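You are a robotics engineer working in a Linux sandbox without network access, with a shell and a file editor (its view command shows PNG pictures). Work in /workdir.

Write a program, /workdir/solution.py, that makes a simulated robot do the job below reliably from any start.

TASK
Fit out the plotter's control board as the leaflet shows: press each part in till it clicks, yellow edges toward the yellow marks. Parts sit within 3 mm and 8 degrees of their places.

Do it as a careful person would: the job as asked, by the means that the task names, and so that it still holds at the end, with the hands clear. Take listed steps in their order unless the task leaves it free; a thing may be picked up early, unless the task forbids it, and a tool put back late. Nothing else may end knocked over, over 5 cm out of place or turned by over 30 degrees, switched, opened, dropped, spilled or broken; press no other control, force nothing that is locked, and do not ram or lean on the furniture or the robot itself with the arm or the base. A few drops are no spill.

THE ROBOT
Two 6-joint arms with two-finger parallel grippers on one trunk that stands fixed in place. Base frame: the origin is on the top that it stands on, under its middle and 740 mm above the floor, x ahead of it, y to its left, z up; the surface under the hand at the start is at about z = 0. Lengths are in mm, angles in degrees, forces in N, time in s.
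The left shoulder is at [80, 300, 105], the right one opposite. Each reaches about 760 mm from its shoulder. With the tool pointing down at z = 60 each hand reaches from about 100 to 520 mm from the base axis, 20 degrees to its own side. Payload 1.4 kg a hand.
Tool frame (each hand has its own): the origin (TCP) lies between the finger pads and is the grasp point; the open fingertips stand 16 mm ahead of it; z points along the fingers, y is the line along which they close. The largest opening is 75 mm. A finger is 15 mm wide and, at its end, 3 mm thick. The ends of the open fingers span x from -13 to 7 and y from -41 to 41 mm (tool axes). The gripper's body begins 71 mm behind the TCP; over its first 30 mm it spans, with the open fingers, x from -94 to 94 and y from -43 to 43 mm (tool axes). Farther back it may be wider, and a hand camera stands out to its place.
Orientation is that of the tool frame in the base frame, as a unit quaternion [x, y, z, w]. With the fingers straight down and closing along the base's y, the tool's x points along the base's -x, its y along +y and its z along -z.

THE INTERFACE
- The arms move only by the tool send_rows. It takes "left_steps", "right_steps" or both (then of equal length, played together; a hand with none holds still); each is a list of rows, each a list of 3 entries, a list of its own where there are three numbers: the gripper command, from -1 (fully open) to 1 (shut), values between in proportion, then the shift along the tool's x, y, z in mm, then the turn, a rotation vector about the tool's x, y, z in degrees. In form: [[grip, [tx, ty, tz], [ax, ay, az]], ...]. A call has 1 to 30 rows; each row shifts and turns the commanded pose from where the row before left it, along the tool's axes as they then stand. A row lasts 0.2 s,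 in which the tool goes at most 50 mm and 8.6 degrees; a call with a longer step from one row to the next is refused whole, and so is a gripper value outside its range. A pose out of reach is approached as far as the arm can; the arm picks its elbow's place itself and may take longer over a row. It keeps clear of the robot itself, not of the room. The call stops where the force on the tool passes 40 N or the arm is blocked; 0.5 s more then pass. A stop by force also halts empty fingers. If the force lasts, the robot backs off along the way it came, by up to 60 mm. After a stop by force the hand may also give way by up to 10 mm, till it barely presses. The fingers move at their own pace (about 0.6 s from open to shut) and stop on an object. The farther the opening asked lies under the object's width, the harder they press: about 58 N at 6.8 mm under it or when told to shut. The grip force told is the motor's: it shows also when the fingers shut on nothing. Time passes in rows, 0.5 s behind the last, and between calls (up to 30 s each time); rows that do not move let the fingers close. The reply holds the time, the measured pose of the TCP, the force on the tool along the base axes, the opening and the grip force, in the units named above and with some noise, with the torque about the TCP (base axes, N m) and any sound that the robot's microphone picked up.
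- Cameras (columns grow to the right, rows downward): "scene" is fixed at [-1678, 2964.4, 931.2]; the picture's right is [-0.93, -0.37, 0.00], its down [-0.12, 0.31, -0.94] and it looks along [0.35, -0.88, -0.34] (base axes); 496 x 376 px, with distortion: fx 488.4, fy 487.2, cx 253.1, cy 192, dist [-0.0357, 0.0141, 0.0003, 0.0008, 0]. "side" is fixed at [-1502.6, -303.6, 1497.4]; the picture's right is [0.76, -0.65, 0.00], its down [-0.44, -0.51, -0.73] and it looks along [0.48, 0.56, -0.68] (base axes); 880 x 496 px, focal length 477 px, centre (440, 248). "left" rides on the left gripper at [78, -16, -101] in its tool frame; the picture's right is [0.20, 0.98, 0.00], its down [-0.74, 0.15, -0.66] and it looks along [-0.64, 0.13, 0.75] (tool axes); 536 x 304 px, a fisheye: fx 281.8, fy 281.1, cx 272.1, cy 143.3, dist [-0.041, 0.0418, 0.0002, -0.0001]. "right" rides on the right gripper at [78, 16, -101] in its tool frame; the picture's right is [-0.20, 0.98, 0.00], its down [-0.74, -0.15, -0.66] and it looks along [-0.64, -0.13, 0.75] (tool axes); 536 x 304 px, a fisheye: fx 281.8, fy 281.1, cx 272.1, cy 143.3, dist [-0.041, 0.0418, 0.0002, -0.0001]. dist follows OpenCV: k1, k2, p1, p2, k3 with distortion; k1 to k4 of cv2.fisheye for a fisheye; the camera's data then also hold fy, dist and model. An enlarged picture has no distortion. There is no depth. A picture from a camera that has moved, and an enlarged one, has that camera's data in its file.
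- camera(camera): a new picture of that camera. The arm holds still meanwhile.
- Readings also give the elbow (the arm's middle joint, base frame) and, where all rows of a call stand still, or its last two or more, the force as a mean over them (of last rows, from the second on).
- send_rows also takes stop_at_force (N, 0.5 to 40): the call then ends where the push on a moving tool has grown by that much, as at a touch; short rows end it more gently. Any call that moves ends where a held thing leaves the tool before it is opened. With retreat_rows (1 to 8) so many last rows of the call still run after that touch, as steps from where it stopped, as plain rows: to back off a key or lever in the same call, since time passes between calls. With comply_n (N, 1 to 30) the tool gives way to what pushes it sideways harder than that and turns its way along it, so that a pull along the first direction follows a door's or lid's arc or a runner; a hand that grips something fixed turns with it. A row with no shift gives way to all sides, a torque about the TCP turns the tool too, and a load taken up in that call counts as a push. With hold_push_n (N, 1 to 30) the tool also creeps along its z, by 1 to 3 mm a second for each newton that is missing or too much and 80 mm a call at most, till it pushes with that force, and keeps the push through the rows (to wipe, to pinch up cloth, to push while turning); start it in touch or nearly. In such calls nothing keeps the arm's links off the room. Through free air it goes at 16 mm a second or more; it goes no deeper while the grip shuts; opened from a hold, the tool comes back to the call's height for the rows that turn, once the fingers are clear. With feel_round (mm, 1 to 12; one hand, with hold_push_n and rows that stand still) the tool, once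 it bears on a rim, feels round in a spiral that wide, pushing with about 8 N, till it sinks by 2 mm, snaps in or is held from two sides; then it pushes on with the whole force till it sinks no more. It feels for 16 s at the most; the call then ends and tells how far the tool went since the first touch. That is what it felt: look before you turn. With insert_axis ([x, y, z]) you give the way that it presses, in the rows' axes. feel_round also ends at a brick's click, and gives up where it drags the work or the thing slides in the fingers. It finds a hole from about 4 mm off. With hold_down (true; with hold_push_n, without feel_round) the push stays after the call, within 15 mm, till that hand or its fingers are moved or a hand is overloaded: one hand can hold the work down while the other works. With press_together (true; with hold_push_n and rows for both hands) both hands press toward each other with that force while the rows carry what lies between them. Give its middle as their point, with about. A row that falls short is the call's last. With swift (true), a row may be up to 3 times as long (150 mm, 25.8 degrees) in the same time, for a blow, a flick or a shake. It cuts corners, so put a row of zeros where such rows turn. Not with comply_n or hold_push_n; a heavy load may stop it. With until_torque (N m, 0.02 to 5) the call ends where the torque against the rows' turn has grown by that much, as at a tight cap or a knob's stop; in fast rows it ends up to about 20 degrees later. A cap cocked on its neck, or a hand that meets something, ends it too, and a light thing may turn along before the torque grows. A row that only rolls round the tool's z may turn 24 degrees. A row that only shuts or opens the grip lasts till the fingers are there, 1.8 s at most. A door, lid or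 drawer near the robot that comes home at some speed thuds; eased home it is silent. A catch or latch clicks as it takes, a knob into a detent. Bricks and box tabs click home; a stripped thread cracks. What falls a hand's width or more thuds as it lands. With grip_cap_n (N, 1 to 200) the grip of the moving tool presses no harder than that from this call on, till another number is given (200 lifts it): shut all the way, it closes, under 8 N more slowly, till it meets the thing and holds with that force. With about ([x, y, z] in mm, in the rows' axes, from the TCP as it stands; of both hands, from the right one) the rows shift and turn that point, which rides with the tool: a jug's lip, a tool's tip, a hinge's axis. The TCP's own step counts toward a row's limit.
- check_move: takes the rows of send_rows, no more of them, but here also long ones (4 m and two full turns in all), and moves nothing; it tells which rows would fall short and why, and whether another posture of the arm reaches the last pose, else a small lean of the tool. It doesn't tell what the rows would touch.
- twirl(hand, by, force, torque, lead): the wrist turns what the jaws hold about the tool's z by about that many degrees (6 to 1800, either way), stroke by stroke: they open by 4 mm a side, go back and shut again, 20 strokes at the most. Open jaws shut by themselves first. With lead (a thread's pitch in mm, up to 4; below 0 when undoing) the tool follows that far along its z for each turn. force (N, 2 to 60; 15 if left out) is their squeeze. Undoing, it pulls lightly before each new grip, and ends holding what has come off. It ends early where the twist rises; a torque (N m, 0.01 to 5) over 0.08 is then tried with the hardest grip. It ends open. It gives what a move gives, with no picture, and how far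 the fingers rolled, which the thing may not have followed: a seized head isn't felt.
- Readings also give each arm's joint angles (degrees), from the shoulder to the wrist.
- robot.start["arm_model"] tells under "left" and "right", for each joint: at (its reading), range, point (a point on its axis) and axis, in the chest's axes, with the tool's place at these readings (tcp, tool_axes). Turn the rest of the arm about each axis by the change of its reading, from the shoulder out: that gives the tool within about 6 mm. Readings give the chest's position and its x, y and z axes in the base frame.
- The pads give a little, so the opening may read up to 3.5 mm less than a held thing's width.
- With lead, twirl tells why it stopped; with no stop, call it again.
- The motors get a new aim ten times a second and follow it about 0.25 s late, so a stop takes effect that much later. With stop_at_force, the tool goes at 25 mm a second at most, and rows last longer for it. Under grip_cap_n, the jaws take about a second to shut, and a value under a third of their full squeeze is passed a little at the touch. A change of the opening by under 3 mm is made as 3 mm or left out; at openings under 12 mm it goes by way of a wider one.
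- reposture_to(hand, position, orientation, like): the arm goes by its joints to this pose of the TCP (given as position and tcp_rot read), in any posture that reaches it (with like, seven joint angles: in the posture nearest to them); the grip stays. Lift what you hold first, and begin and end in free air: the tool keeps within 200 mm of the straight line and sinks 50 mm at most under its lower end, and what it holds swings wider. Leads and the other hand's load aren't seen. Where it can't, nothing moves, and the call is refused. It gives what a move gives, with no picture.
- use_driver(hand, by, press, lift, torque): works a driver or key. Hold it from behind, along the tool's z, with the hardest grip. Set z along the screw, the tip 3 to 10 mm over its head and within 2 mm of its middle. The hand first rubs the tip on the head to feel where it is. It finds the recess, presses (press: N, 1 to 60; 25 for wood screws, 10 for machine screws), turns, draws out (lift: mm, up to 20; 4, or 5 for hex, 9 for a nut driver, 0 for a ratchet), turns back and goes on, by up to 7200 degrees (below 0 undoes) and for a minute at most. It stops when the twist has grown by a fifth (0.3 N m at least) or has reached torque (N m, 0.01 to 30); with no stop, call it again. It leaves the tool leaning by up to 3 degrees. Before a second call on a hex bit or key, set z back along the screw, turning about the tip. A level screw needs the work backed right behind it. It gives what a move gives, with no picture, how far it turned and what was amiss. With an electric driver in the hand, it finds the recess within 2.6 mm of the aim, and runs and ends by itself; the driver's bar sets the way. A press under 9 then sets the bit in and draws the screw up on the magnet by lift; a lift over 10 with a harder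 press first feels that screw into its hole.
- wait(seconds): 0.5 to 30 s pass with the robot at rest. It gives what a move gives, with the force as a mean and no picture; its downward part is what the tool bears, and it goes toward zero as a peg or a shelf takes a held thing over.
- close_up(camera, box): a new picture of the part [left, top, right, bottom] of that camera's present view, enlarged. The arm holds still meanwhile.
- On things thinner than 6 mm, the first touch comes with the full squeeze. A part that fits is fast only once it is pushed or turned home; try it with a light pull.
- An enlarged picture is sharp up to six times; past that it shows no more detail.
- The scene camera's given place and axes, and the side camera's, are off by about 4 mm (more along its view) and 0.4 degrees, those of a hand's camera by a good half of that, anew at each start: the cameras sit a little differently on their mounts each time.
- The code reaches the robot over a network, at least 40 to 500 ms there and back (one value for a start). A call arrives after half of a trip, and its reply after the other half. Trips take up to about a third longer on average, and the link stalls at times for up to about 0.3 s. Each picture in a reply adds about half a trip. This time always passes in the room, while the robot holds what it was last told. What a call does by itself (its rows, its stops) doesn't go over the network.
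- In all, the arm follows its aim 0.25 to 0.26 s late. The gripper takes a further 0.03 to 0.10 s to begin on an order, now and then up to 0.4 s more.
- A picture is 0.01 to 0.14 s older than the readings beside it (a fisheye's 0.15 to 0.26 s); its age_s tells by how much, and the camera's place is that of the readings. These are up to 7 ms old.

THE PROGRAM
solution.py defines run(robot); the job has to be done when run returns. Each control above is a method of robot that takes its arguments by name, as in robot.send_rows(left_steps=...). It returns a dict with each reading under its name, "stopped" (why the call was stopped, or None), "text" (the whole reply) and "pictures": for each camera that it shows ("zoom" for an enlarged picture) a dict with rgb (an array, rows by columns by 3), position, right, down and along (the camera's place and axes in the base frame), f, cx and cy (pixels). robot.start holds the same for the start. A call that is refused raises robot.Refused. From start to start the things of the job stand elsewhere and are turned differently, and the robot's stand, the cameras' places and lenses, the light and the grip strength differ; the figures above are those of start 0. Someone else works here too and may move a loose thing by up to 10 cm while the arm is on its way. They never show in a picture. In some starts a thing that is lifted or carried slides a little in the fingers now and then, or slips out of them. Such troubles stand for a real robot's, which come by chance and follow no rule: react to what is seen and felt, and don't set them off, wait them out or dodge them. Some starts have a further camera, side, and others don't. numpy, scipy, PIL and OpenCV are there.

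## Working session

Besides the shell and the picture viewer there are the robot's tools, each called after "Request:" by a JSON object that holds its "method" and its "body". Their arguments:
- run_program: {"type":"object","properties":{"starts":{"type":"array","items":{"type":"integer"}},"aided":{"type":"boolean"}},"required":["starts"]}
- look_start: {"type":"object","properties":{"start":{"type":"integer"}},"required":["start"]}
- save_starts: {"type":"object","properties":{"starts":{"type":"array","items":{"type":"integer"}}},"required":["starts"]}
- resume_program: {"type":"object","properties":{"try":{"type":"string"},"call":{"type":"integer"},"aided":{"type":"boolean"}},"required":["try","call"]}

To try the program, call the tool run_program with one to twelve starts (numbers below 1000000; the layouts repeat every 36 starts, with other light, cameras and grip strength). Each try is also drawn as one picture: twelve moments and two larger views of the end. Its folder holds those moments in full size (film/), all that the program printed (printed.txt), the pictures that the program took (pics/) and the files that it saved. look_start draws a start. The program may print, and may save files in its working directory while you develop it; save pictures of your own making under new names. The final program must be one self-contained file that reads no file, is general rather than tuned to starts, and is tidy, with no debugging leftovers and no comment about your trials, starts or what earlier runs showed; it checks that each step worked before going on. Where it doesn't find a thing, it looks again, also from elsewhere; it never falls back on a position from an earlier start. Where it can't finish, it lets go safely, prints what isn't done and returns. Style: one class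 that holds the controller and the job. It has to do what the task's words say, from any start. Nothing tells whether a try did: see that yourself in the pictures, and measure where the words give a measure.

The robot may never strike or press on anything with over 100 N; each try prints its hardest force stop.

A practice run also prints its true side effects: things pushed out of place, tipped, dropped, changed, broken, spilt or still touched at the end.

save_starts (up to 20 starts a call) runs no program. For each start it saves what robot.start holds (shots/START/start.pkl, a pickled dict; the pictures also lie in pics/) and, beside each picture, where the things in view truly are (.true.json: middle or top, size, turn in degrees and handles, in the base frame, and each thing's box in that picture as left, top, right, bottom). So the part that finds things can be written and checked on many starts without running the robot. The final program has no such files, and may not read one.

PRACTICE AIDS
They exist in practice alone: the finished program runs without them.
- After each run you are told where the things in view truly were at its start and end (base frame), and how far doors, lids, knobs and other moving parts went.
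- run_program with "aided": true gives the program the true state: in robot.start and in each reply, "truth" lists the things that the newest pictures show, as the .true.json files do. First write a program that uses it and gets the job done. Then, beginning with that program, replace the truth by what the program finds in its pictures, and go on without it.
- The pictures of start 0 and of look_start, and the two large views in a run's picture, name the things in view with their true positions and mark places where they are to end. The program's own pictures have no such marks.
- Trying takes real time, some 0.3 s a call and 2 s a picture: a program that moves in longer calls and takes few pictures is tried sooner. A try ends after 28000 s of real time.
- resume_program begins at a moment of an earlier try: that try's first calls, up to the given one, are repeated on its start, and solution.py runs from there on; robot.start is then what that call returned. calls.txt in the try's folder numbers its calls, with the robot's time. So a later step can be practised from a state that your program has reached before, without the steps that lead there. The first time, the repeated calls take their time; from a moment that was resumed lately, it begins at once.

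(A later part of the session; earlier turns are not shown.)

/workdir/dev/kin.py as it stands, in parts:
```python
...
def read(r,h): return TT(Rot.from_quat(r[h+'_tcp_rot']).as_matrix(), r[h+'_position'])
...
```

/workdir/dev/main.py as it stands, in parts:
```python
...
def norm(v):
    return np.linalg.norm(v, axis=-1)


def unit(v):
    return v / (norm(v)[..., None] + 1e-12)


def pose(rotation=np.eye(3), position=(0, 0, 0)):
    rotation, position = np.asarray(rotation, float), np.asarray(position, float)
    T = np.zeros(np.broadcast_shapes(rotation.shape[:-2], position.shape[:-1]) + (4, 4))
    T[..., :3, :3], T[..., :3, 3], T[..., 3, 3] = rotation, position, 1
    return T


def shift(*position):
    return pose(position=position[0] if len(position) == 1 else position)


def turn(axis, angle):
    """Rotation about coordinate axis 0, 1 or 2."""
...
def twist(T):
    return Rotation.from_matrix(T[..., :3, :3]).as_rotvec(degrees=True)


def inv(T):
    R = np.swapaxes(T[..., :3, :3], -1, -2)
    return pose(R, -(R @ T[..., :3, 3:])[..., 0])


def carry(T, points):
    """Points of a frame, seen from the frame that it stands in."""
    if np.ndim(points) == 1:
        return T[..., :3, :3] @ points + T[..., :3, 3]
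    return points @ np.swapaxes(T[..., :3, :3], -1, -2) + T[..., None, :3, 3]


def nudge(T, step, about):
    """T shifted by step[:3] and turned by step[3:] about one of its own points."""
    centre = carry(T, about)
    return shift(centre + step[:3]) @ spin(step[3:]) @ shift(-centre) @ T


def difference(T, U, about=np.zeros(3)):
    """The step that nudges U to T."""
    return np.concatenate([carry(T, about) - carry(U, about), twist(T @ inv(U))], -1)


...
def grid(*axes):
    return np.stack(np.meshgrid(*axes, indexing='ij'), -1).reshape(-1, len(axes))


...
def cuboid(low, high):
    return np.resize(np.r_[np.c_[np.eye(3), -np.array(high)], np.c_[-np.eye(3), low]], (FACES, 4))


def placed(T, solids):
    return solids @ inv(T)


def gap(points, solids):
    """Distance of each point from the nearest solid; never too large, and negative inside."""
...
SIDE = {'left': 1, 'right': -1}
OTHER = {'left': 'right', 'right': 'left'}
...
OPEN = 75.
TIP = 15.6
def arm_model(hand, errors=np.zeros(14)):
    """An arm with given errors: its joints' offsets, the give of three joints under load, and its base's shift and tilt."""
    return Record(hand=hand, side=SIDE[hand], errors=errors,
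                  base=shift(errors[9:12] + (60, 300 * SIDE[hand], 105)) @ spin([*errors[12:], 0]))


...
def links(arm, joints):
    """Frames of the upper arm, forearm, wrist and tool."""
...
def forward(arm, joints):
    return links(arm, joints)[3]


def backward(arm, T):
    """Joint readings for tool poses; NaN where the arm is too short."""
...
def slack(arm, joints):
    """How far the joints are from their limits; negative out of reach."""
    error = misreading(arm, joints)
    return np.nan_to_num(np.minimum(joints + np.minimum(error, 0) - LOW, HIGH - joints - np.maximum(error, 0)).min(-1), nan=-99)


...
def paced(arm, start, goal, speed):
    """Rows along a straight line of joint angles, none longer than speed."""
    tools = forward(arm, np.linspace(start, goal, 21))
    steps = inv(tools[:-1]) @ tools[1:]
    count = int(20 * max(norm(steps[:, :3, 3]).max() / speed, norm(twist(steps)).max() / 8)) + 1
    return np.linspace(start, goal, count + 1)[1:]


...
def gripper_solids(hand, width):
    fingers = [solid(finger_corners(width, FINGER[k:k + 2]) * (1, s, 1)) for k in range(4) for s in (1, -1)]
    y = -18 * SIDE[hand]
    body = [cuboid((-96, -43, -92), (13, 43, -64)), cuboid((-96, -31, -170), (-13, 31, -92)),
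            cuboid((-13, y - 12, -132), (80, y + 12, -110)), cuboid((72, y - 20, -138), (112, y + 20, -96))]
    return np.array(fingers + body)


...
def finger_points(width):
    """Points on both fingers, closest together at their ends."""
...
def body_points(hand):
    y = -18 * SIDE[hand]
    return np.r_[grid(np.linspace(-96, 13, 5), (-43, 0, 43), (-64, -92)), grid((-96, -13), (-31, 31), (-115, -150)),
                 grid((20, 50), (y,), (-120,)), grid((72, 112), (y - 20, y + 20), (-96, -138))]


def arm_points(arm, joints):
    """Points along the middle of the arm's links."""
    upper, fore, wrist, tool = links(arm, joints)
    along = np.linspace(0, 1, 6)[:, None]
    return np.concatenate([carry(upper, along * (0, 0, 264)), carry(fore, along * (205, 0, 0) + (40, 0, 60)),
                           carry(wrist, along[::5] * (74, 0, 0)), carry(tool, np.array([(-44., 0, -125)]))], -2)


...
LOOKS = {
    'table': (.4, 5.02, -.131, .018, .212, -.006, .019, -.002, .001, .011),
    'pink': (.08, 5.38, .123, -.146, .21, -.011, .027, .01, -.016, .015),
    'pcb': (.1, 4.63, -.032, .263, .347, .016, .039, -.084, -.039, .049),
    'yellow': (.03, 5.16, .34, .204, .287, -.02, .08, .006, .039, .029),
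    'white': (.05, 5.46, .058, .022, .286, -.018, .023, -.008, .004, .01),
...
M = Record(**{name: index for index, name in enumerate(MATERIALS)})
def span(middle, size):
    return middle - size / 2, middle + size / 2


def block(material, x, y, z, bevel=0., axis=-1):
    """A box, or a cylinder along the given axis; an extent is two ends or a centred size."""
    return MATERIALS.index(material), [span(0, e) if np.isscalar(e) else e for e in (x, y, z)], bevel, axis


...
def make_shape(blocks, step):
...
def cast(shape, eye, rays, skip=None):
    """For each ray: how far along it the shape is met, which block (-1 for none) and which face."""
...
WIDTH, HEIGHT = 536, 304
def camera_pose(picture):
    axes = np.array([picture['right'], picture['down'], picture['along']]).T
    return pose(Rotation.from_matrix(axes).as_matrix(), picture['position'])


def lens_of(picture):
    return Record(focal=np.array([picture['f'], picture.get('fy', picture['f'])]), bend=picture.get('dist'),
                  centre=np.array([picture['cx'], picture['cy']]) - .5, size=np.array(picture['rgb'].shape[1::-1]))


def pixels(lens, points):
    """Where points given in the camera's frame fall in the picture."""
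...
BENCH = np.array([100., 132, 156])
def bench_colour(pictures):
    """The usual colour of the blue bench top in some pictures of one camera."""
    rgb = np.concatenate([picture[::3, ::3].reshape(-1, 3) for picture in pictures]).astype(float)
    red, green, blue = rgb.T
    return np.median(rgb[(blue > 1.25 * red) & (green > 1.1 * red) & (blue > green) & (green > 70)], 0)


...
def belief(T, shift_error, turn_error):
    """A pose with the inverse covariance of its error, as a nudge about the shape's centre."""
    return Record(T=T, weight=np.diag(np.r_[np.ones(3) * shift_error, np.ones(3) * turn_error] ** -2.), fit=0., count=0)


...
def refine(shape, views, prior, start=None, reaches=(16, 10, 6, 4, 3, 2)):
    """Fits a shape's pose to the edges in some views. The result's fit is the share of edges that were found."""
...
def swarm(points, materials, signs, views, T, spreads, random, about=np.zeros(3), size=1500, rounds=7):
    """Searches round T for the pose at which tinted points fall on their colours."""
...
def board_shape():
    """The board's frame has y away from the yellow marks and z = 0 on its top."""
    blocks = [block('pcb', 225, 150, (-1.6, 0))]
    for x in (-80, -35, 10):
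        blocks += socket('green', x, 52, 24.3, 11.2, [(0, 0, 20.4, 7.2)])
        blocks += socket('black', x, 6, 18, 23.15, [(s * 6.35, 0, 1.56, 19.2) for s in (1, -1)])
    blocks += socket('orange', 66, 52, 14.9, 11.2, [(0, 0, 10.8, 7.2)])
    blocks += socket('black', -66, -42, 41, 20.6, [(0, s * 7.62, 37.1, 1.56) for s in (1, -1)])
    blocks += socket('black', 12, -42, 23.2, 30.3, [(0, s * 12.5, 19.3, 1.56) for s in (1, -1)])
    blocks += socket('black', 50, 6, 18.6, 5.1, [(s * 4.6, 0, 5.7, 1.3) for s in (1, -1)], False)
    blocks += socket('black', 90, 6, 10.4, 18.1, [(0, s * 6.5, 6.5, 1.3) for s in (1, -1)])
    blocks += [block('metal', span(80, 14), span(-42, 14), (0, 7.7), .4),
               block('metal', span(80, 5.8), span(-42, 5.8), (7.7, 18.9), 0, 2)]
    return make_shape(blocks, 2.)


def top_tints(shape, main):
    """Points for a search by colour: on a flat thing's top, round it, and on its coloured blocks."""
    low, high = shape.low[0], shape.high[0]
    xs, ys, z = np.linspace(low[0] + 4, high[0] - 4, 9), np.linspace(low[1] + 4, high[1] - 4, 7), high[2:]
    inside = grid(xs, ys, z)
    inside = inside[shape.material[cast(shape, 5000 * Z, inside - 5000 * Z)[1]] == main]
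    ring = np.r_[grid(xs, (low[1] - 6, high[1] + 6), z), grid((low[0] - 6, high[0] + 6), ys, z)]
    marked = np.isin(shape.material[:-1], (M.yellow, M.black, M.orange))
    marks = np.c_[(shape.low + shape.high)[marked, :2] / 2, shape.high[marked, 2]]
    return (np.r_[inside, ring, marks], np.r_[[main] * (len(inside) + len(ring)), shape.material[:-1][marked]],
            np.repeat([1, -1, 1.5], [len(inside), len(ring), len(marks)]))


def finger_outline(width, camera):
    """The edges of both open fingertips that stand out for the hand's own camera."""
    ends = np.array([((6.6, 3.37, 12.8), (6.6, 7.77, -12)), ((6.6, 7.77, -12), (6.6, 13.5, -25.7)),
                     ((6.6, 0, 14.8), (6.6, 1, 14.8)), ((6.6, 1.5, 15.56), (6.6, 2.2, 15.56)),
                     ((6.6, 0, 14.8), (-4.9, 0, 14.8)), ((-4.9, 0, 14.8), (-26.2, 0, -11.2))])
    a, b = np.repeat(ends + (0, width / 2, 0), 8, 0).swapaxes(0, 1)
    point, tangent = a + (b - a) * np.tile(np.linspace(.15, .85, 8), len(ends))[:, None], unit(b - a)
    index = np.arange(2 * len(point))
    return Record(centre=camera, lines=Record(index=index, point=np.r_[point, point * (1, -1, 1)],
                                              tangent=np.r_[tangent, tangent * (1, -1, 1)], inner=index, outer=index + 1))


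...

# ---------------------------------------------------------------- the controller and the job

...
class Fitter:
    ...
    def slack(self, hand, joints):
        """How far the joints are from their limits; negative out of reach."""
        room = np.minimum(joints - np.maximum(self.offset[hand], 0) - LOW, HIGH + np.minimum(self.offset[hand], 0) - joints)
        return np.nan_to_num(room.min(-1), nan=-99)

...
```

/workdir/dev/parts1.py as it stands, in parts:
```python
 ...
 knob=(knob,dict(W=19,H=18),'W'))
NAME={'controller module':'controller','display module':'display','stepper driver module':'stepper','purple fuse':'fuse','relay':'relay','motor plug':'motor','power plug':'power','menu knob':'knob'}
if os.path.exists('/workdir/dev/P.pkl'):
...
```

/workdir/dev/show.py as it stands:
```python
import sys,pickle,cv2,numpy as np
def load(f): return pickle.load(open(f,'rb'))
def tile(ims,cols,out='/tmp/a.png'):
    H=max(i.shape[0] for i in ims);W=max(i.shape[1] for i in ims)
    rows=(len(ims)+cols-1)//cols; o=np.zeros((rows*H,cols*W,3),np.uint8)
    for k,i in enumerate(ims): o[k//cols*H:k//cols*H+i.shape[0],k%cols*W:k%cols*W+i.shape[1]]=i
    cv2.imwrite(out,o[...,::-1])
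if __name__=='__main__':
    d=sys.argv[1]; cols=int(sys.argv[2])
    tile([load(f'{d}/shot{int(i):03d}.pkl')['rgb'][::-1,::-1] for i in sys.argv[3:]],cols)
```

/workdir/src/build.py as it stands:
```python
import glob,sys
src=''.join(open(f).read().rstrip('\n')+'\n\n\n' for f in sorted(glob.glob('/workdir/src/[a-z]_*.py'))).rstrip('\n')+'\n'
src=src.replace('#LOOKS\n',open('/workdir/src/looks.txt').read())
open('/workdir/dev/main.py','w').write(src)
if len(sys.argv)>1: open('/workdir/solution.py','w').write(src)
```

View /tmp/a.png

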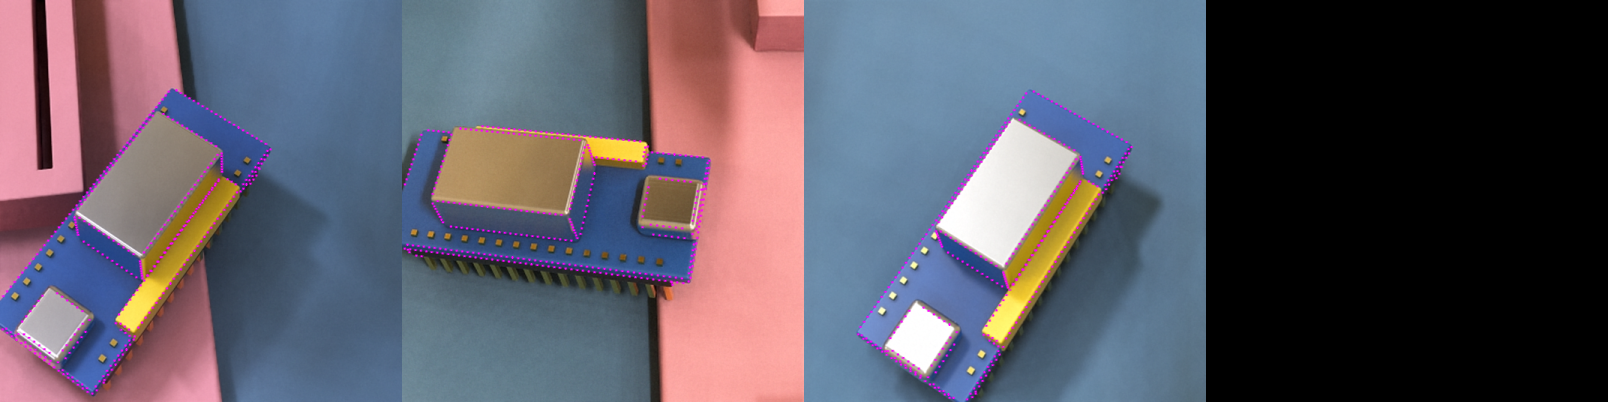

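```bash
cd /workdir && cat > src/e_things.py <<'E'
# ---------------------------------------------------------------- the things of the job

BOARD_TOP = 16.6
SOCKET_TOP = 9.3
KINDS = {  # main colour, height of the shoulder that rests on the socket, the socket's colour, size and slots
    'controller': ('blue', 6.2, 'black', (41, 20.6), [(0, s * 7.62, 37.1, 1.56) for s in (1, -1)]),
    'display': ('white', 6.2, 'black', (23.2, 30.3), [(0, s * 12.5, 19.3, 1.56) for s in (1, -1)]),
    'stepper': ('red', 6.2, 'black', (18, 23.15), [(s * 6.35, 0, 1.56, 19.2) for s in (1, -1)]),
    'fuse': ('purple', 6.4, 'black', (18.6, 5.1), [(s * 4.6, 0, 5.7, 1.3) for s in (1, -1)]),
    'relay': ('grey', 7, 'black', (10.4, 18.1), [(0, s * 6.5, 6.5, 1.3) for s in (1, -1)]),
    'motor plug': ('green', 7.9, 'green', (24.3, 11.2), [(0, 0, 20.4, 7.2)]),
    'power plug': ('orange', 7.9, 'orange', (14.9, 11.2), [(0, 0, 10.8, 7.2)]),
    'knob': ('black', 0, 'metal', (14, 14), [])}
KINDS = {kind: Record(**dict(zip(('colour', 'shoulder', 'socket', 'size', 'slots'), row))) for kind, row in KINDS.items()}
UNMARKED = ('fuse', 'knob')

# The leaflet's steps: which part goes where on the board.
STEPS = [('controller', -66, -42), ('display', 12, -42), ('stepper', -80, 6), ('stepper', -35, 6), ('stepper', 10, 6),
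         ('fuse', 50, 6), ('relay', 90, 6), ('motor plug', -80, 52), ('motor plug', -35, 52), ('motor plug', 10, 52),
         ('power plug', 66, 52), ('knob', 80, -42)]
NESTS = [[('stepper', -60, 30), ('controller', 35, 30), ('fuse', -60, -30), ('stepper', -10, -30), ('stepper', 40, -30)],
         [('display', -52, 30), ('relay', 10, 30), ('motor plug', 60, 30), ('motor plug', -60, -30),
          ('power plug', -5, -30), ('motor plug', 50, -30)]]


def pin_rows(kind):
    """A module's two headers and their pins."""
    blocks = []
    for x, y, width, depth in KINDS[kind].slots:
        blocks += [block('black', span(x, width + 1), span(y, depth + 1), (6.2, 8.5), .2),
                   block('pins', span(x, width - .85), span(y, depth - .85), (0, 6.2))]
    return blocks


def plug(colour, width, ways):
    blocks = [block(colour, width, 12.7, (7.9, 23.7), .6), block(colour, width - 2.35, 6.5, (0, 8.5), .3),
              block('yellow', width - 1.65, (-6.75, -2.7), (19.6, 23.8), .2)]
    for x in (np.arange(ways) - (ways - 1) / 2) * 5:
        blocks += [block('black', span(x, 3.2), (-.05, 3.95), (23.7, 23.72)),
                   block('metal', span(x, 3.4), (-6.65, -6.35), span(14.55, 3.4), 0, 1)]
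    return blocks


@lru_cache(None)
def part_shape(kind):
    """A part's frame has its origin under its middle, z up and the yellow edge toward -y."""
    return make_shape({
        'controller': [block('blue', 43.2, 18, (8.5, 10.1), .15), block('metal', (-5.95, 13.85), 11.5, (10.1, 17.7), .4),
                       block('metal', (-21.75, -14.5), 7.35, (10.1, 13.2), .7),
                       block('yellow', 26, (-9.55, -6.2), (9.7, 12), .3), *pin_rows('controller')],
        'display': [block('white', 38, 29, (8.5, 9.8), .15), block('white', 35.65, 19.85, (9.8, 16.5), .4),
                    block('black', 30.95, 15.05, (16.5, 16.52)), block('yellow', 24, (-14.85, -10.05), (9.7, 11.9), .3),
                    *pin_rows('display')],
        'stepper': [block('red', 15.25, 20.3, (8.5, 10.25), .15), block('metal', 10.6, (-4.5, 7.7), (13.8, 25.3)),
                    block('red', 10.6, (-4.5, 7.7), (10.25, 13.8)), block('yellow', 9, (-10.15, -5.7), (10.2, 15.05), .3),
                    *pin_rows('stepper')],
        'fuse': [block('purple', 18.4, 3.9, (6.4, 17.5), .3), block('purple', 18.7, 5.3, (17.5, 19.2), .3),
                 *(block('metal', span(x, 5.4), .7, (0, 6.4)) for x in (4.6, -4.6))],
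        'relay': [block('grey', 15.65, 22.15, (7, 32), .7), block('yellow', 15, (-11.25, -6.2), (25.8, 32.2), .2),
                  *(block('metal', 6, span(y, .8), (0, 7)) for y in (6.5, -6.5))],
        'motor plug': plug('green', 22, 4),
        'power plug': plug('orange', 12.4, 2),
        'knob': [block('black', 19, 19, (0, 17.5), .4, 2)]}[kind], .8)


def socket(kind, x, y, material, wall, top):
    (width, depth), slots = KINDS[kind].size, KINDS[kind].slots
    return [block(material, span(x, width + 2 * wall), span(y, depth + 2 * wall), (0, top)),
            *(block('metal', span(x + a, w), span(y + b, d), span(top, .02)) for a, b, w, d in slots)]


@lru_cache(None)
def board_shape():
    """The board's frame has y away from the yellow marks and z = 0 on its top."""
    blocks = [block('pcb', 225, 150, (-1.6, 0)), block('metal', 250, 170, (-BOARD_TOP, -13.4), .8),
              block('metal', 293.8, 23.6, (-BOARD_TOP, -14.7), .3)]
    for kind, x, y in STEPS:
        blocks += socket(kind, x, y, KINDS[kind].socket, 0, 7.7 if kind == 'knob' else SOCKET_TOP)
        if kind == 'knob':
            blocks.append(block('metal', span(x, 5.8), span(y, 5.8), (7.7, 18.9), 0, 2))
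        if kind not in UNMARKED:
            width, depth = KINDS[kind].size
            blocks.append(block('yellow', span(x, width + .4), span(y - depth / 2 - 3.4, 5.3), (0, .01)))
    for s, x in ((1, 100.1), (-1, -103)):
        blocks += [block('black', span(x, 6.9), span(36, 6.9), (0, 9), 0, 2),
                   block('metal', span(s * 137.2, 7.9), 7.9, (-14.7, -11.3), .4, 2),
                   *(block('metal', span(s * 106.1, 4.4), span(y, 4.4), (-13.4, 2.05), 0, 2) for y in (69.1, -69.1))]
    return make_shape(blocks, 2.)


@lru_cache(None)
def holder_shape(number):
    nests = [part for kind, x, y in NESTS[number] for part in socket(kind, x, y, 'pink', 2.5, 15.3)]
    return make_shape([block('pink', 176, 120, (0, 5), .5), *nests], 2.)


def seat_of(kind, x, y):
    """A fitted part's pose in the board's frame."""
    return shift(x, y, SOCKET_TOP - KINDS[kind].shoulder)


def top_tints(shape, main):
    """Points for a search by colour: on a flat thing's top, round it, and on its coloured blocks."""
    low, high = shape.low[0], shape.high[0]
    xs, ys, z = np.linspace(low[0] + 4, high[0] - 4, 9), np.linspace(low[1] + 4, high[1] - 4, 7), high[2:]
    inside = grid(xs, ys, z)
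    inside = inside[shape.material[cast(shape, 5000 * Z, inside - 5000 * Z)[1]] == main]
    ring = np.r_[grid(xs, (low[1] - 6, high[1] + 6), z), grid((low[0] - 6, high[0] + 6), ys, z)]
    marked = np.isin(shape.material[:-1], (M.yellow, M.black, M.orange))
    marks = np.c_[(shape.low + shape.high)[marked, :2] / 2, shape.high[marked, 2]]
    return (np.r_[inside, ring, marks], np.r_[[main] * (len(inside) + len(ring)), shape.material[:-1][marked]],
            np.repeat([1, -1, 1.5], [len(inside), len(ring), len(marks)]))


def finger_outline(width, camera):
    """The edges of both open fingertips that stand out for the hand's own camera."""
    ends = np.array([((6.6, 3.37, 12.8), (6.6, 7.77, -12)), ((6.6, 7.77, -12), (6.6, 13.5, -25.7)),
                     ((6.6, 0, 14.8), (6.6, 1, 14.8)), ((6.6, 1.5, 15.56), (6.6, 2.2, 15.56)),
                     ((6.6, 0, 14.8), (-4.9, 0, 14.8)), ((-4.9, 0, 14.8), (-26.2, 0, -11.2))])
    a, b = np.repeat(ends + (0, width / 2, 0), 8, 0).swapaxes(0, 1)
    point, tangent = a + (b - a) * np.tile(np.linspace(.15, .85, 8), len(ends))[:, None], unit(b - a)
    index = np.arange(2 * len(point))
    return Record(centre=camera, lines=Record(index=index, point=np.r_[point, point * (1, -1, 1)],
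                                              tangent=np.r_[tangent, tangent * (1, -1, 1)], inner=index, outer=index + 1))
E
cat > src/h_grasp.py <<'E'
# ---------------------------------------------------------------- ways to hold a part

def grasps_along(shape, axis, sign):
    """Yields the tool's pose, the width held, the contact's radius and its middle for grasps that close along an axis."""
    across = [axis - 2, axis - 1]
    low, high = shape.low[:, across], shape.high[:, across]
    cells = grid(*(np.arange(a + .4, b, 1.) for a, b in zip(low.min(0), high.max(0))))
    covers = ((cells[:, None] > low) & (cells[:, None] < high)).all(2)
    cells, covers = cells[covers.any(1)], covers[covers.any(1)]
    sturdy = covers & ((shape.high - shape.low).min(1) > 1)
    tops, bottoms = (np.array([np.where(blocks, end, -99).max(1) for blocks in (covers, sturdy)], 'f4')
                     for end in (shape.high[:, axis], -shape.low[:, axis]))
    for angle in np.radians(np.arange(0, 360, 15)):
        y, z = sign * np.eye(3)[axis], np.array([np.cos(angle), np.sin(angle)]) @ np.eye(3)[across]
        R = np.array([np.cross(y, z), y, z]).T
        flat = (cells @ R[across][:, ::2]).astype('f4')
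        places = grid(np.arange(flat[:, 0].min() - 1, flat[:, 0].max() + 6, 2.),
                      np.arange(flat[:, 1].min() - TIP + 3.5, flat[:, 1].max() - 8, 1.5)).astype('f4')
        px, pz = np.moveaxis(flat - places[:, None], -1, 0)
        inset = np.minimum(np.minimum(6.8 - px, TIP - pz), (px + 5 + .8 * (TIP - pz)) * .78)
        top, bottom = (np.where(inset > -1.3, ends[0], -99).max(1, keepdims=True) for ends in (tops, bottoms))
        touch = ((inset > 1) & (pz > -6) & (tops[1] > top - .8) & (bottoms[1] > bottom - .8)).astype('f4')
        area = touch.sum(1)
        middle = touch @ cells / np.maximum(area, 1)[:, None]
        radius = np.sqrt(np.abs(touch @ (cells ** 2).sum(1) / np.maximum(area, 1) - (middle ** 2).sum(1)))
        for k in np.nonzero((area >= 12) & (radius > 2.2))[0]:
            centre = np.eye(3)[axis] * (top[k, 0] - bottom[k, 0]) / 2
            yield (pose(R, centre + R[:, ::2] @ places[k]), top[k, 0] + bottom[k, 0],
                   radius[k] * min(1, area[k] / 40) ** .3, centre + middle[k] @ np.eye(3)[across])


@lru_cache(None)
def grasps(kind):
    """All ways to hold a part, in its own frame, each with a cost for how loosely it holds."""
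    shape = part_shape(kind)
    rows = [row for axis in range(3) for sign in (1, -1) for row in grasps_along(shape, axis, sign)]
    tool, width, radius, contact = map(np.array, zip(*rows))
    cost = 8 * np.maximum(4.2 - radius, 0) ** 2 + .03 * ((contact - shape.centre) ** 2).sum(1)
    if kind == 'knob':
        cost += 10
        keep = (np.abs(tool[:, 2, 1]) > .5) | (norm(contact[:, :2]) < 1.5)
        tool, width, contact, cost = (np.concatenate([a[keep]] * 6) for a in (tool, width, contact, cost))
        tool = turn(2, np.repeat(np.arange(0, 360, 30)[:6], keep.sum())) @ tool
    return Record(tool=tool, width=width.astype(float), contact=contact, cost=cost)


def hand_points(hand, tools, widths):
    """Points on the fingers and the gripper's body for several poses and openings."""
    points = np.r_[finger_points(0), body_points(hand)]
    sides = np.r_[np.repeat([.5, -.5], len(finger_points(0)) // 2), np.zeros(len(body_points(hand)))]
    return carry(tools, points + np.multiply.outer(widths, sides)[..., None] * Y)


def near(solids, point, distance):
    return solids[(solids @ np.r_[point, 1]).max(1) < distance]


def room(hand, tools, widths, solids):
    """The least gap between the hand and the solids; its broad parts are to keep farther off than its fingertips."""
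    points = hand_points(hand, tools, widths)
    reserve = np.clip(.1 * (4 - hand_points(hand, np.eye(4), 0)[:, 2]), 0, 8)
    tips, middle = reserve < 2.1, tools[:, :3, 3].mean(0)
    gaps = np.concatenate([gap(points[:, tips], near(solids, middle, 75)), gap(points[:, ~tips], near(solids, middle, 210))], 1)
    return np.minimum(gaps - np.r_[reserve[tips], reserve[~tips]], (points[..., 2] - reserve + 1).min(1, keepdims=True)).min(1)
E
cat > src/m_arm.py <<'E'
# ---------------------------------------------------------------- the controller and the job

class Setback(Exception):
    """A step did not come off."""


NOMINAL = {hand: arm_model(hand) for hand in SIDE}
USUAL_ERRORS = np.array([0, 0, -1, 0, 0, 0, .05, .2, .35, 0, 0, -2, 0, 0])
ERROR_SPREAD = np.array([1.5, 1.5, 2.5, 3, 3, 3.5, .05, .2, .5, 6, 5, 3, .6, .7])
DEADBAND = np.array([.2, .45, .35, .28, .35, .3])
FIXED = np.array([cuboid((-40, -35, 0), (35, 35, 900))]
                 + [cuboid((0, y - 50, 0), (110, y + 50, 150)) for y in (300, -300)]
                 + [cuboid((15, y - 105, 0), (105, y + 105, 22)) for y in (300, -300)])
PARKED = np.array([5., -30, 105, 75, 90, 0])
LOOKOUT = np.array([45., -5, 105, 70, 90, 0])


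class Fitter:
    def __init__(self, robot):
        self.robot, self.readings, pictures = robot, robot.start, robot.start['pictures']
        self.random = np.random.default_rng(0)
        self.arm = {hand: arm_model(hand, USUAL_ERRORS) for hand in SIDE}
        self.command = {hand: self.joints(hand) for hand in SIDE}
        self.doubt = {hand: 1. for hand in SIDE}
        self.grip = {hand: -1. for hand in SIDE}
        self.lens = {hand: lens_of(pictures[hand]) for hand in SIDE}
        self.given_mount = {hand: inv(forward(NOMINAL[hand], self.joints(hand))) @ camera_pose(pictures[hand]) for hand in SIDE}
        self.mount = dict(self.given_mount)
        self.gain = {hand: BENCH / bench_colour([pictures[hand]['rgb']]) for hand in SIDE}
        self.sightings, self.board, self.holders, self.parts = [], None, {}, []
        self.leaflet = placed(shift(440, 0, 0) @ turn(1, 20), cuboid((0, -700, -100), (300, 700, 400)))

    # ------------------------------------------------------------ the arms

    def joints(self, hand):
        rotation = Rotation.from_quat(self.readings[hand + '_tcp_rot']).as_matrix()
        return backward(NOMINAL[hand], pose(rotation, self.readings[hand + '_position']))

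    def tool(self, hand):
        return forward(self.arm[hand], self.joints(hand))

    def width(self, hand):
        return self.readings[hand + '_width']

    def send(self, hand, stops, speed=45., **options):
        """Plays joint commands from stop to stop, in rows no longer than speed. Returns why they were stopped, or None."""
        commands = [row for a, b in zip([self.command[hand], *stops], stops) for row in paced(NOMINAL[hand], a, b, speed)]
        for first in range(0, len(commands), 30):
            part = np.array(commands[first:first + 30])
            tools = forward(NOMINAL[hand], np.r_[[self.command[hand]], part])
            rows = [[self.grip[hand], step[:3, 3].tolist(), twist(step).tolist()] for step in inv(tools[:-1]) @ tools[1:]]
            self.readings = self.robot.send_rows(**{hand + '_steps': rows}, **options)
            self.command[hand] = part[-1]
            if self.readings['stopped']:
                self.command[hand], self.doubt[hand] = self.joints(hand), 1.
                return self.readings['stopped']
        return None

    def follow(self, hand, stops, speed=45., **options):
        """Goes through the given joint angles, with the command ahead by what friction takes."""
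        ways = np.clip(np.diff([self.joints(hand), *stops], axis=0) / .15, -1, 1)
        stops = list(stops + ways * DEADBAND)
        if self.send(hand, stops + stops[-1:], speed, **options):
            raise Setback('the arm was stopped on its way')
        return ways[-1]

    def settle(self, hand, goal, tolerance=.4, tries=4):
        """Creeps up on joint angles till the fingertips are within the tolerance."""
        stuck = np.zeros(6)
        for _ in range(tries):
            before = self.joints(hand)
            error = difference(forward(self.arm[hand], goal), self.tool(hand), 10 * Z)
            if norm(error[:3]) < tolerance and norm(error[3:]) < 1.2 * tolerance:
                return
            way = np.sign(goal - before) * (np.abs(goal - before) > tolerance * np.array([.06, .06, .06, .12, .15, .3]))
            lead = np.maximum(way * (self.command[hand] - before), .7 * DEADBAND) + stuck
            self.send(hand, [np.where(way, goal + way * lead, self.command[hand])] * 2)
            stuck = .25 * DEADBAND * (np.abs(self.joints(hand) - before) < .02) * np.abs(way)

    def glide(self, hand, T, speed=12., tolerance=None):
        """Takes the tool along a straight line to a pose nearby."""
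        start = self.tool(hand)
        step = difference(T, start)
        shares = np.linspace(0, 1, int(norm(step[:3]) / speed) + 2)[1:]
        stops = backward(self.arm[hand], np.array([nudge(start, share * step, np.zeros(3)) for share in shares]))
        if slack(self.arm[hand], stops).min() < -1:
            raise Setback('the pose is out of reach')
        self.follow(hand, stops)
        if tolerance:
            self.settle(hand, stops[-1], tolerance)

    def set_width(self, hand, width, **options):
        self.grip[hand] = float(np.clip(1 - 2 * width / OPEN, -1, 1))
        self.send(hand, [self.command[hand]], **options)

    def arm_solids(self, hand, joints=None):
        upper, fore, wrist, tool = links(self.arm[hand], self.joints(hand) if joints is None else joints)
        return np.r_[placed(tool, gripper_solids(hand, round(self.width(hand), 1))),
                     [placed(upper, cuboid((-35, -45, 0), (35, 45, 300))), placed(fore, cuboid((0, -40, 0), (275, 40, 95))),
                      placed(wrist, cuboid((-35, -45, -40), (110, 45, 45)))]]

    def clearance(self, hand, joints, solids, floor=0.):
        """The least gap between the arm and the solids or a level floor, for each set of joint angles."""
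        points = carry(forward(self.arm[hand], joints), np.r_[finger_points(round(self.width(hand)))[::7], body_points(hand)])
        limbs = arm_points(self.arm[hand], joints)
        own = norm(points[..., None, :] - limbs[..., None, :6, :]).min((-1, -2)) - 45
        return np.min([gap(points, solids).min(-1), points[..., 2].min(-1) - floor, own,
                       gap(limbs[..., 4:, :], solids).min(-1) - 40], 0)

    def bench(self):
        """How far the bench top goes to the right and to the left; the board is at its middle."""
        return np.array([-410, 410]) if self.board is None else self.board[1, 3] + np.array([-650, 650])

    def furniture(self):
        beyond = [cuboid((-900, y, -900), (2000, y + 900, 2000)) for y in self.bench() + (-915, 15)]
        return np.r_[FIXED, beyond, [self.leaflet]]

    def surroundings(self, hand):
        return np.r_[self.furniture(), self.arm_solids(OTHER[hand])]

    def route(self, hand, goal):
        """Joint angles to pass through on a free way to the goal."""
        start, solids, arm = self.joints(hand), self.surroundings(hand), self.arm[hand]
        ends = self.clearance(hand, np.array([start, goal]), solids, 55)

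        def free(a, b):
            way = np.linspace(a, b, int(np.abs(b - a).max() / 2.5) + 3)
            tcp = forward(arm, np.r_[way, [start, goal]])[:, :3, 3]
            wanted = np.minimum(15, (ends - 2 + .2 * norm(tcp[:-2, None] - tcp[-2:])).min(1))
            return (self.clearance(hand, way, solids, 55) > wanted).all()

        if free(start, goal):
            return [goal]
        trees = [[start]], [[goal]]
        for count in range(600):
            near_end, far_end = trees[count % 2], trees[1 - count % 2]
            spread = self.random.uniform(2, 10 + count / 4)
            point = (start + self.random.uniform(-.1, 1.1) * (goal - start) if count % 3 else near_end[0][0])
            point = point + spread * (self.random.normal(size=6) - (0, .7, 0, 0, 0, 0))
            if slack(arm, point) > 2:
                near_way, far_way = (min(tree, key=lambda way: norm(way[-1] - point)) for tree in (near_end, far_end))
                if free(near_way[-1], point):
                    near_end.append(near_way + [point])
                    if free(point, far_way[-1]):
                        way = (near_way + [point] + far_way[::-1])[::1 if count % 2 == 0 else -1]
                        for k in range(len(way) - 2, 0, -1):
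                            if free(way[k - 1], way[k + 1]):
                                del way[k]
                        return way[1:]
        raise Setback('there is no free way for the arm')

    def travel(self, hand, goal):
        """Moves through free air to the given joint angles, and learns there where the command truly stands."""
        way = self.follow(hand, self.route(hand, goal))
        self.command[hand] += self.doubt[hand] * (self.joints(hand) + way * DEADBAND - self.command[hand])
        self.doubt[hand] = max(.2, self.doubt[hand] / 2)

    def effort(self, hand, joints):
        """Roughly the seconds that it takes to go to these joint angles."""
        return np.abs(joints - self.joints(hand)).max(-1) / 35
E
cat > src/n_look.py <<'E'
    # ------------------------------------------------------------ the cameras

    def eye(self, hand):
        return self.tool(hand) @ self.mount[hand]

    def picture(self, hand, target=None, radius=0.):
        """The hand camera's whole view, or a close-up of a ball round the target."""
        if target is None:
            picture = self.robot.camera(camera=hand)['pictures'][hand]
        else:
            point = carry(inv(self.eye(hand)), target)
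            half = np.clip(self.lens[hand].focal[0] * radius / norm(point), 36, HEIGHT / 2)
            middle = np.clip(pixels(self.lens[hand], point), half, self.lens[hand].size - half)
            picture = self.robot.close_up(camera=hand, box=np.r_[middle - half, middle + half].tolist())['pictures']['zoom']
        view = Record(hand=hand, rgb=picture['rgb'], lens=lens_of(picture), width=self.width(hand), gain=self.gain[hand],
                      joints=backward(NOMINAL[hand], camera_pose(picture) @ inv(self.given_mount[hand])), cache={},
                      blockers=np.r_[gripper_solids(hand, 0)[:9], self.arm_solids(OTHER[hand]), FIXED[:3]])
        return self.update(view)

    def update(self, view):
        """Places a view by the latest calibration."""
        view.tool = forward(self.arm[view.hand], view.joints)
        view.blockers[:9] = placed(view.tool, gripper_solids(view.hand, round(view.width, 1))[:9])
        view.eye = view.tool @ self.mount[view.hand]
        return view

    def vantages(self, hand, target, distance, count=1500, heights=(35, 80)):
        """Free joint angles at which the camera has the target well before its fingers."""
        height = self.random.uniform(*heights, count)
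        bearing, roll = self.random.uniform(0, 360, (2, count))
        eyes = shift(target) @ turn(2, bearing) @ turn(1, 90 + height) @ shift(0, 0, -distance) @ turn(2, roll) @ turn(0, -14)
        joints = backward(self.arm[hand], eyes @ inv(self.mount[hand]))
        joints = joints[slack(self.arm[hand], joints) > 4][:300]
        return joints[self.clearance(hand, joints, self.surroundings(hand), 45) > 12]

    # ------------------------------------------------------------ calibration

    def calibrate_mount(self, hand):
        """Finds where the camera sits on the hand from the look of the open fingers."""
        self.set_width(hand, OPEN)
        view = self.picture(hand, carry(self.tool(hand), 5 * Z), 56)
        fingers = finger_outline(view.width, self.mount[hand][:3, 3])
        fit = max((refine(fingers, [view], belief(view.tool, 3, .15), view.tool @ shift(.75 * a, b, .65 * a), (10, 8, 5, 3, 2, 2))
                   for a in (-3, -1, 1, 3) for b in (-3, -1, 1, 3)), key=lambda found: found.fit)
        if fit.fit > .55:
            self.mount[hand] = inv(fit.T) @ view.eye
        return fit.fit > .55

    def note_board(self, view, board):
        """Takes a sight of the board into the arms' errors and the board's place."""
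        self.sightings.append((view.hand, view.joints, inv(view.eye) @ board))
        seen = {hand: [s for s in self.sightings if s[0] == hand] for hand in SIDE}

        def misfit(x):
            errors = []
            for hand, own in zip(SIDE, x[2:].reshape(2, -1)):
                errors.append((own - USUAL_ERRORS) / ERROR_SPREAD)
                if seen[hand]:
                    _, joints, boards = map(np.array, zip(*seen[hand]))
                    boards = forward(arm_model(hand, own), joints) @ self.mount[hand] @ boards
                    errors.append((difference(boards, shift(*x[:2], BOARD_TOP) @ turn(2, -90)) / np.repeat([1, .22], 3)).ravel())
            return np.concatenate(errors)

        guess = np.r_[(board if self.board is None else self.board)[:2, 3], self.arm['left'].errors, self.arm['right'].errors]
        x = least_squares(misfit, guess, loss='soft_l1', f_scale=2, max_nfev=15, x_scale='jac').x
        self.board = shift(*x[:2], BOARD_TOP) @ turn(2, -90)
        self.arm = {hand: arm_model(hand, own) for hand, own in zip(SIDE, x[2:].reshape(2, -1))}
        self.update(view)

    def sight_board(self, view, spreads):
        """Looks for the board in a view, and learns from it if it shows well."""
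        shape = board_shape()
        guess = shift(300, 0, BOARD_TOP) @ turn(2, -90) if self.board is None else self.board
        for _ in range(3):
            start = swarm(*top_tints(shape, M.pcb), [view], guess, spreads, self.random, size=2000, rounds=8)[0]
            found = refine(shape, [view], belief(start, 30, 10), reaches=(8, 6, 4, 3, 2, 2))
            if found.fit > .58 and found.count > 600:
                self.note_board(view, found.T)
                return True
        return False

    def calibrate(self):
        for hand in SIDE:
            mounted = self.calibrate_mount(hand)
            self.travel(hand, PARKED)
            if not mounted:
                self.calibrate_mount(hand)
        for hand in SIDE:
            for heading in (0, -20, 20, -35):
                self.travel(hand, LOOKOUT + (heading, 0, 0, 0, 0, 0))
                if self.sight_board(self.picture(hand), (50, 150, 10, 2, 2, 6) if self.board is None else (25, 25, 12, 3, 3, 4)):
                    break
            else:
                raise Setback('the board is not to be seen')
            for distance in (270, 210, 300, 200, 260, 240, 280):
                earlier = np.array([joints for by, joints, _ in self.sightings if by == hand])
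                options = self.vantages(hand, self.board[:3, 3], distance)
                if len(earlier) < 5 and len(options):
                    novelty = norm((options[:, None] - earlier) * (1, 1, 1, 1, 1, .4)).min(1)
                    self.travel(hand, options[np.argmax(novelty - 8 * self.effort(hand, options))])
                    self.sight_board(self.picture(hand, self.board[:3, 3], 150), (6, 6, 5, 1, 1, 1))
            self.travel(hand, PARKED)
E
python3 - <<'E'
s=open('/workdir/src/build.py').read()
s=s.replace("src=src.replace('#LOOKS","src=src.replace('\\n\\n\\n    # ---','\\n\\n    # ---')\nsrc=src.replace('#LOOKS")
open('/workdir/src/build.py','w').write(s)
E
python3 src/build.py; cd dev; python3 - <<'E'
from dv import *
for k in KINDS:
    t=time.time(); g=grasps(k); ax=np.abs(g.tool[:,:3,1]).argmax(1); print(k,len(g.cost),'%.1fs'%(time.time()-t),'good',(g.cost<5).sum(),[(a,w,int(((ax==a)&(g.width.round(1)==w)).sum()),round(float(g.cost[(ax==a)&(g.width.round(1)==w)].min()),1)) for a in range(3) for w in np.unique(g.width[ax==a].round(1)).tolist()])
E
```

```text
controller 16468 1.1s good 9731 [(0, 19.8, 40, 14.1), (0, 43.3, 2907, 0.1), (1, 11.5, 138, 2.0), (1, 18.0, 264, 0.2), (1, 18.5, 13112, 0.0), (2, 1.6, 1, 53.3), (2, 4.7, 4, 36.4), (2, 5.8, 2, 15.3)]
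display 16100 1.4s good 7911 [(0, 35.7, 218, 1.3), (0, 38.0, 5746, 0.0), (1, 19.9, 220, 1.7), (1, 29.0, 32, 0.1), (1, 29.4, 7994, 0.0), (2, 8.0, 1890, 3.3)]
stepper 13642 0.5s good 6911 [(0, 10.6, 1547, 1.0), (0, 15.3, 6882, 0.3), (1, 12.2, 668, 3.3), (1, 17.8, 34, 30.7), (1, 20.3, 4511, 0.4)]
fuse 12114 0.4s good 8263 [(0, 18.4, 193, 17.5), (0, 18.7, 2698, 2.0), (1, 3.9, 1346, 0.0), (1, 5.3, 7877, 0.0)]
relay 31406 1.1s good 24238 [(0, 15.6, 17478, 0.0), (1, 22.1, 3559, 0.0), (1, 22.3, 9886, 0.0), (2, 25.0, 153, 2.5), (2, 25.2, 330, 1.4)]
motor plug 28564 0.9s good 20673 [(0, 19.6, 37, 30.1), (0, 22.0, 8043, 0.0), (1, 6.5, 450, 2.7), (1, 12.7, 142, 0.3), (1, 13.0, 1923, 0.0), (1, 13.1, 10981, 0.0), (2, 23.7, 186, 0.1), (2, 23.8, 6802, 0.0)]
power plug 20357 0.6s good 12037 [(0, 10.1, 37, 30.1), (0, 12.4, 8043, 0.0), (1, 6.5, 224, 8.3), (1, 12.7, 82, 8.0), (1, 13.0, 1287, 0.0), (1, 13.1, 6948, 0.0), (2, 23.7, 91, 13.4), (2, 23.8, 3645, 5.9)]
knob 100560 1.0s good 0 [(0, 19.0, 15492, 10.0), (1, 19.0, 15492, 10.0), (2, 17.5, 69576, 10.0)]
```

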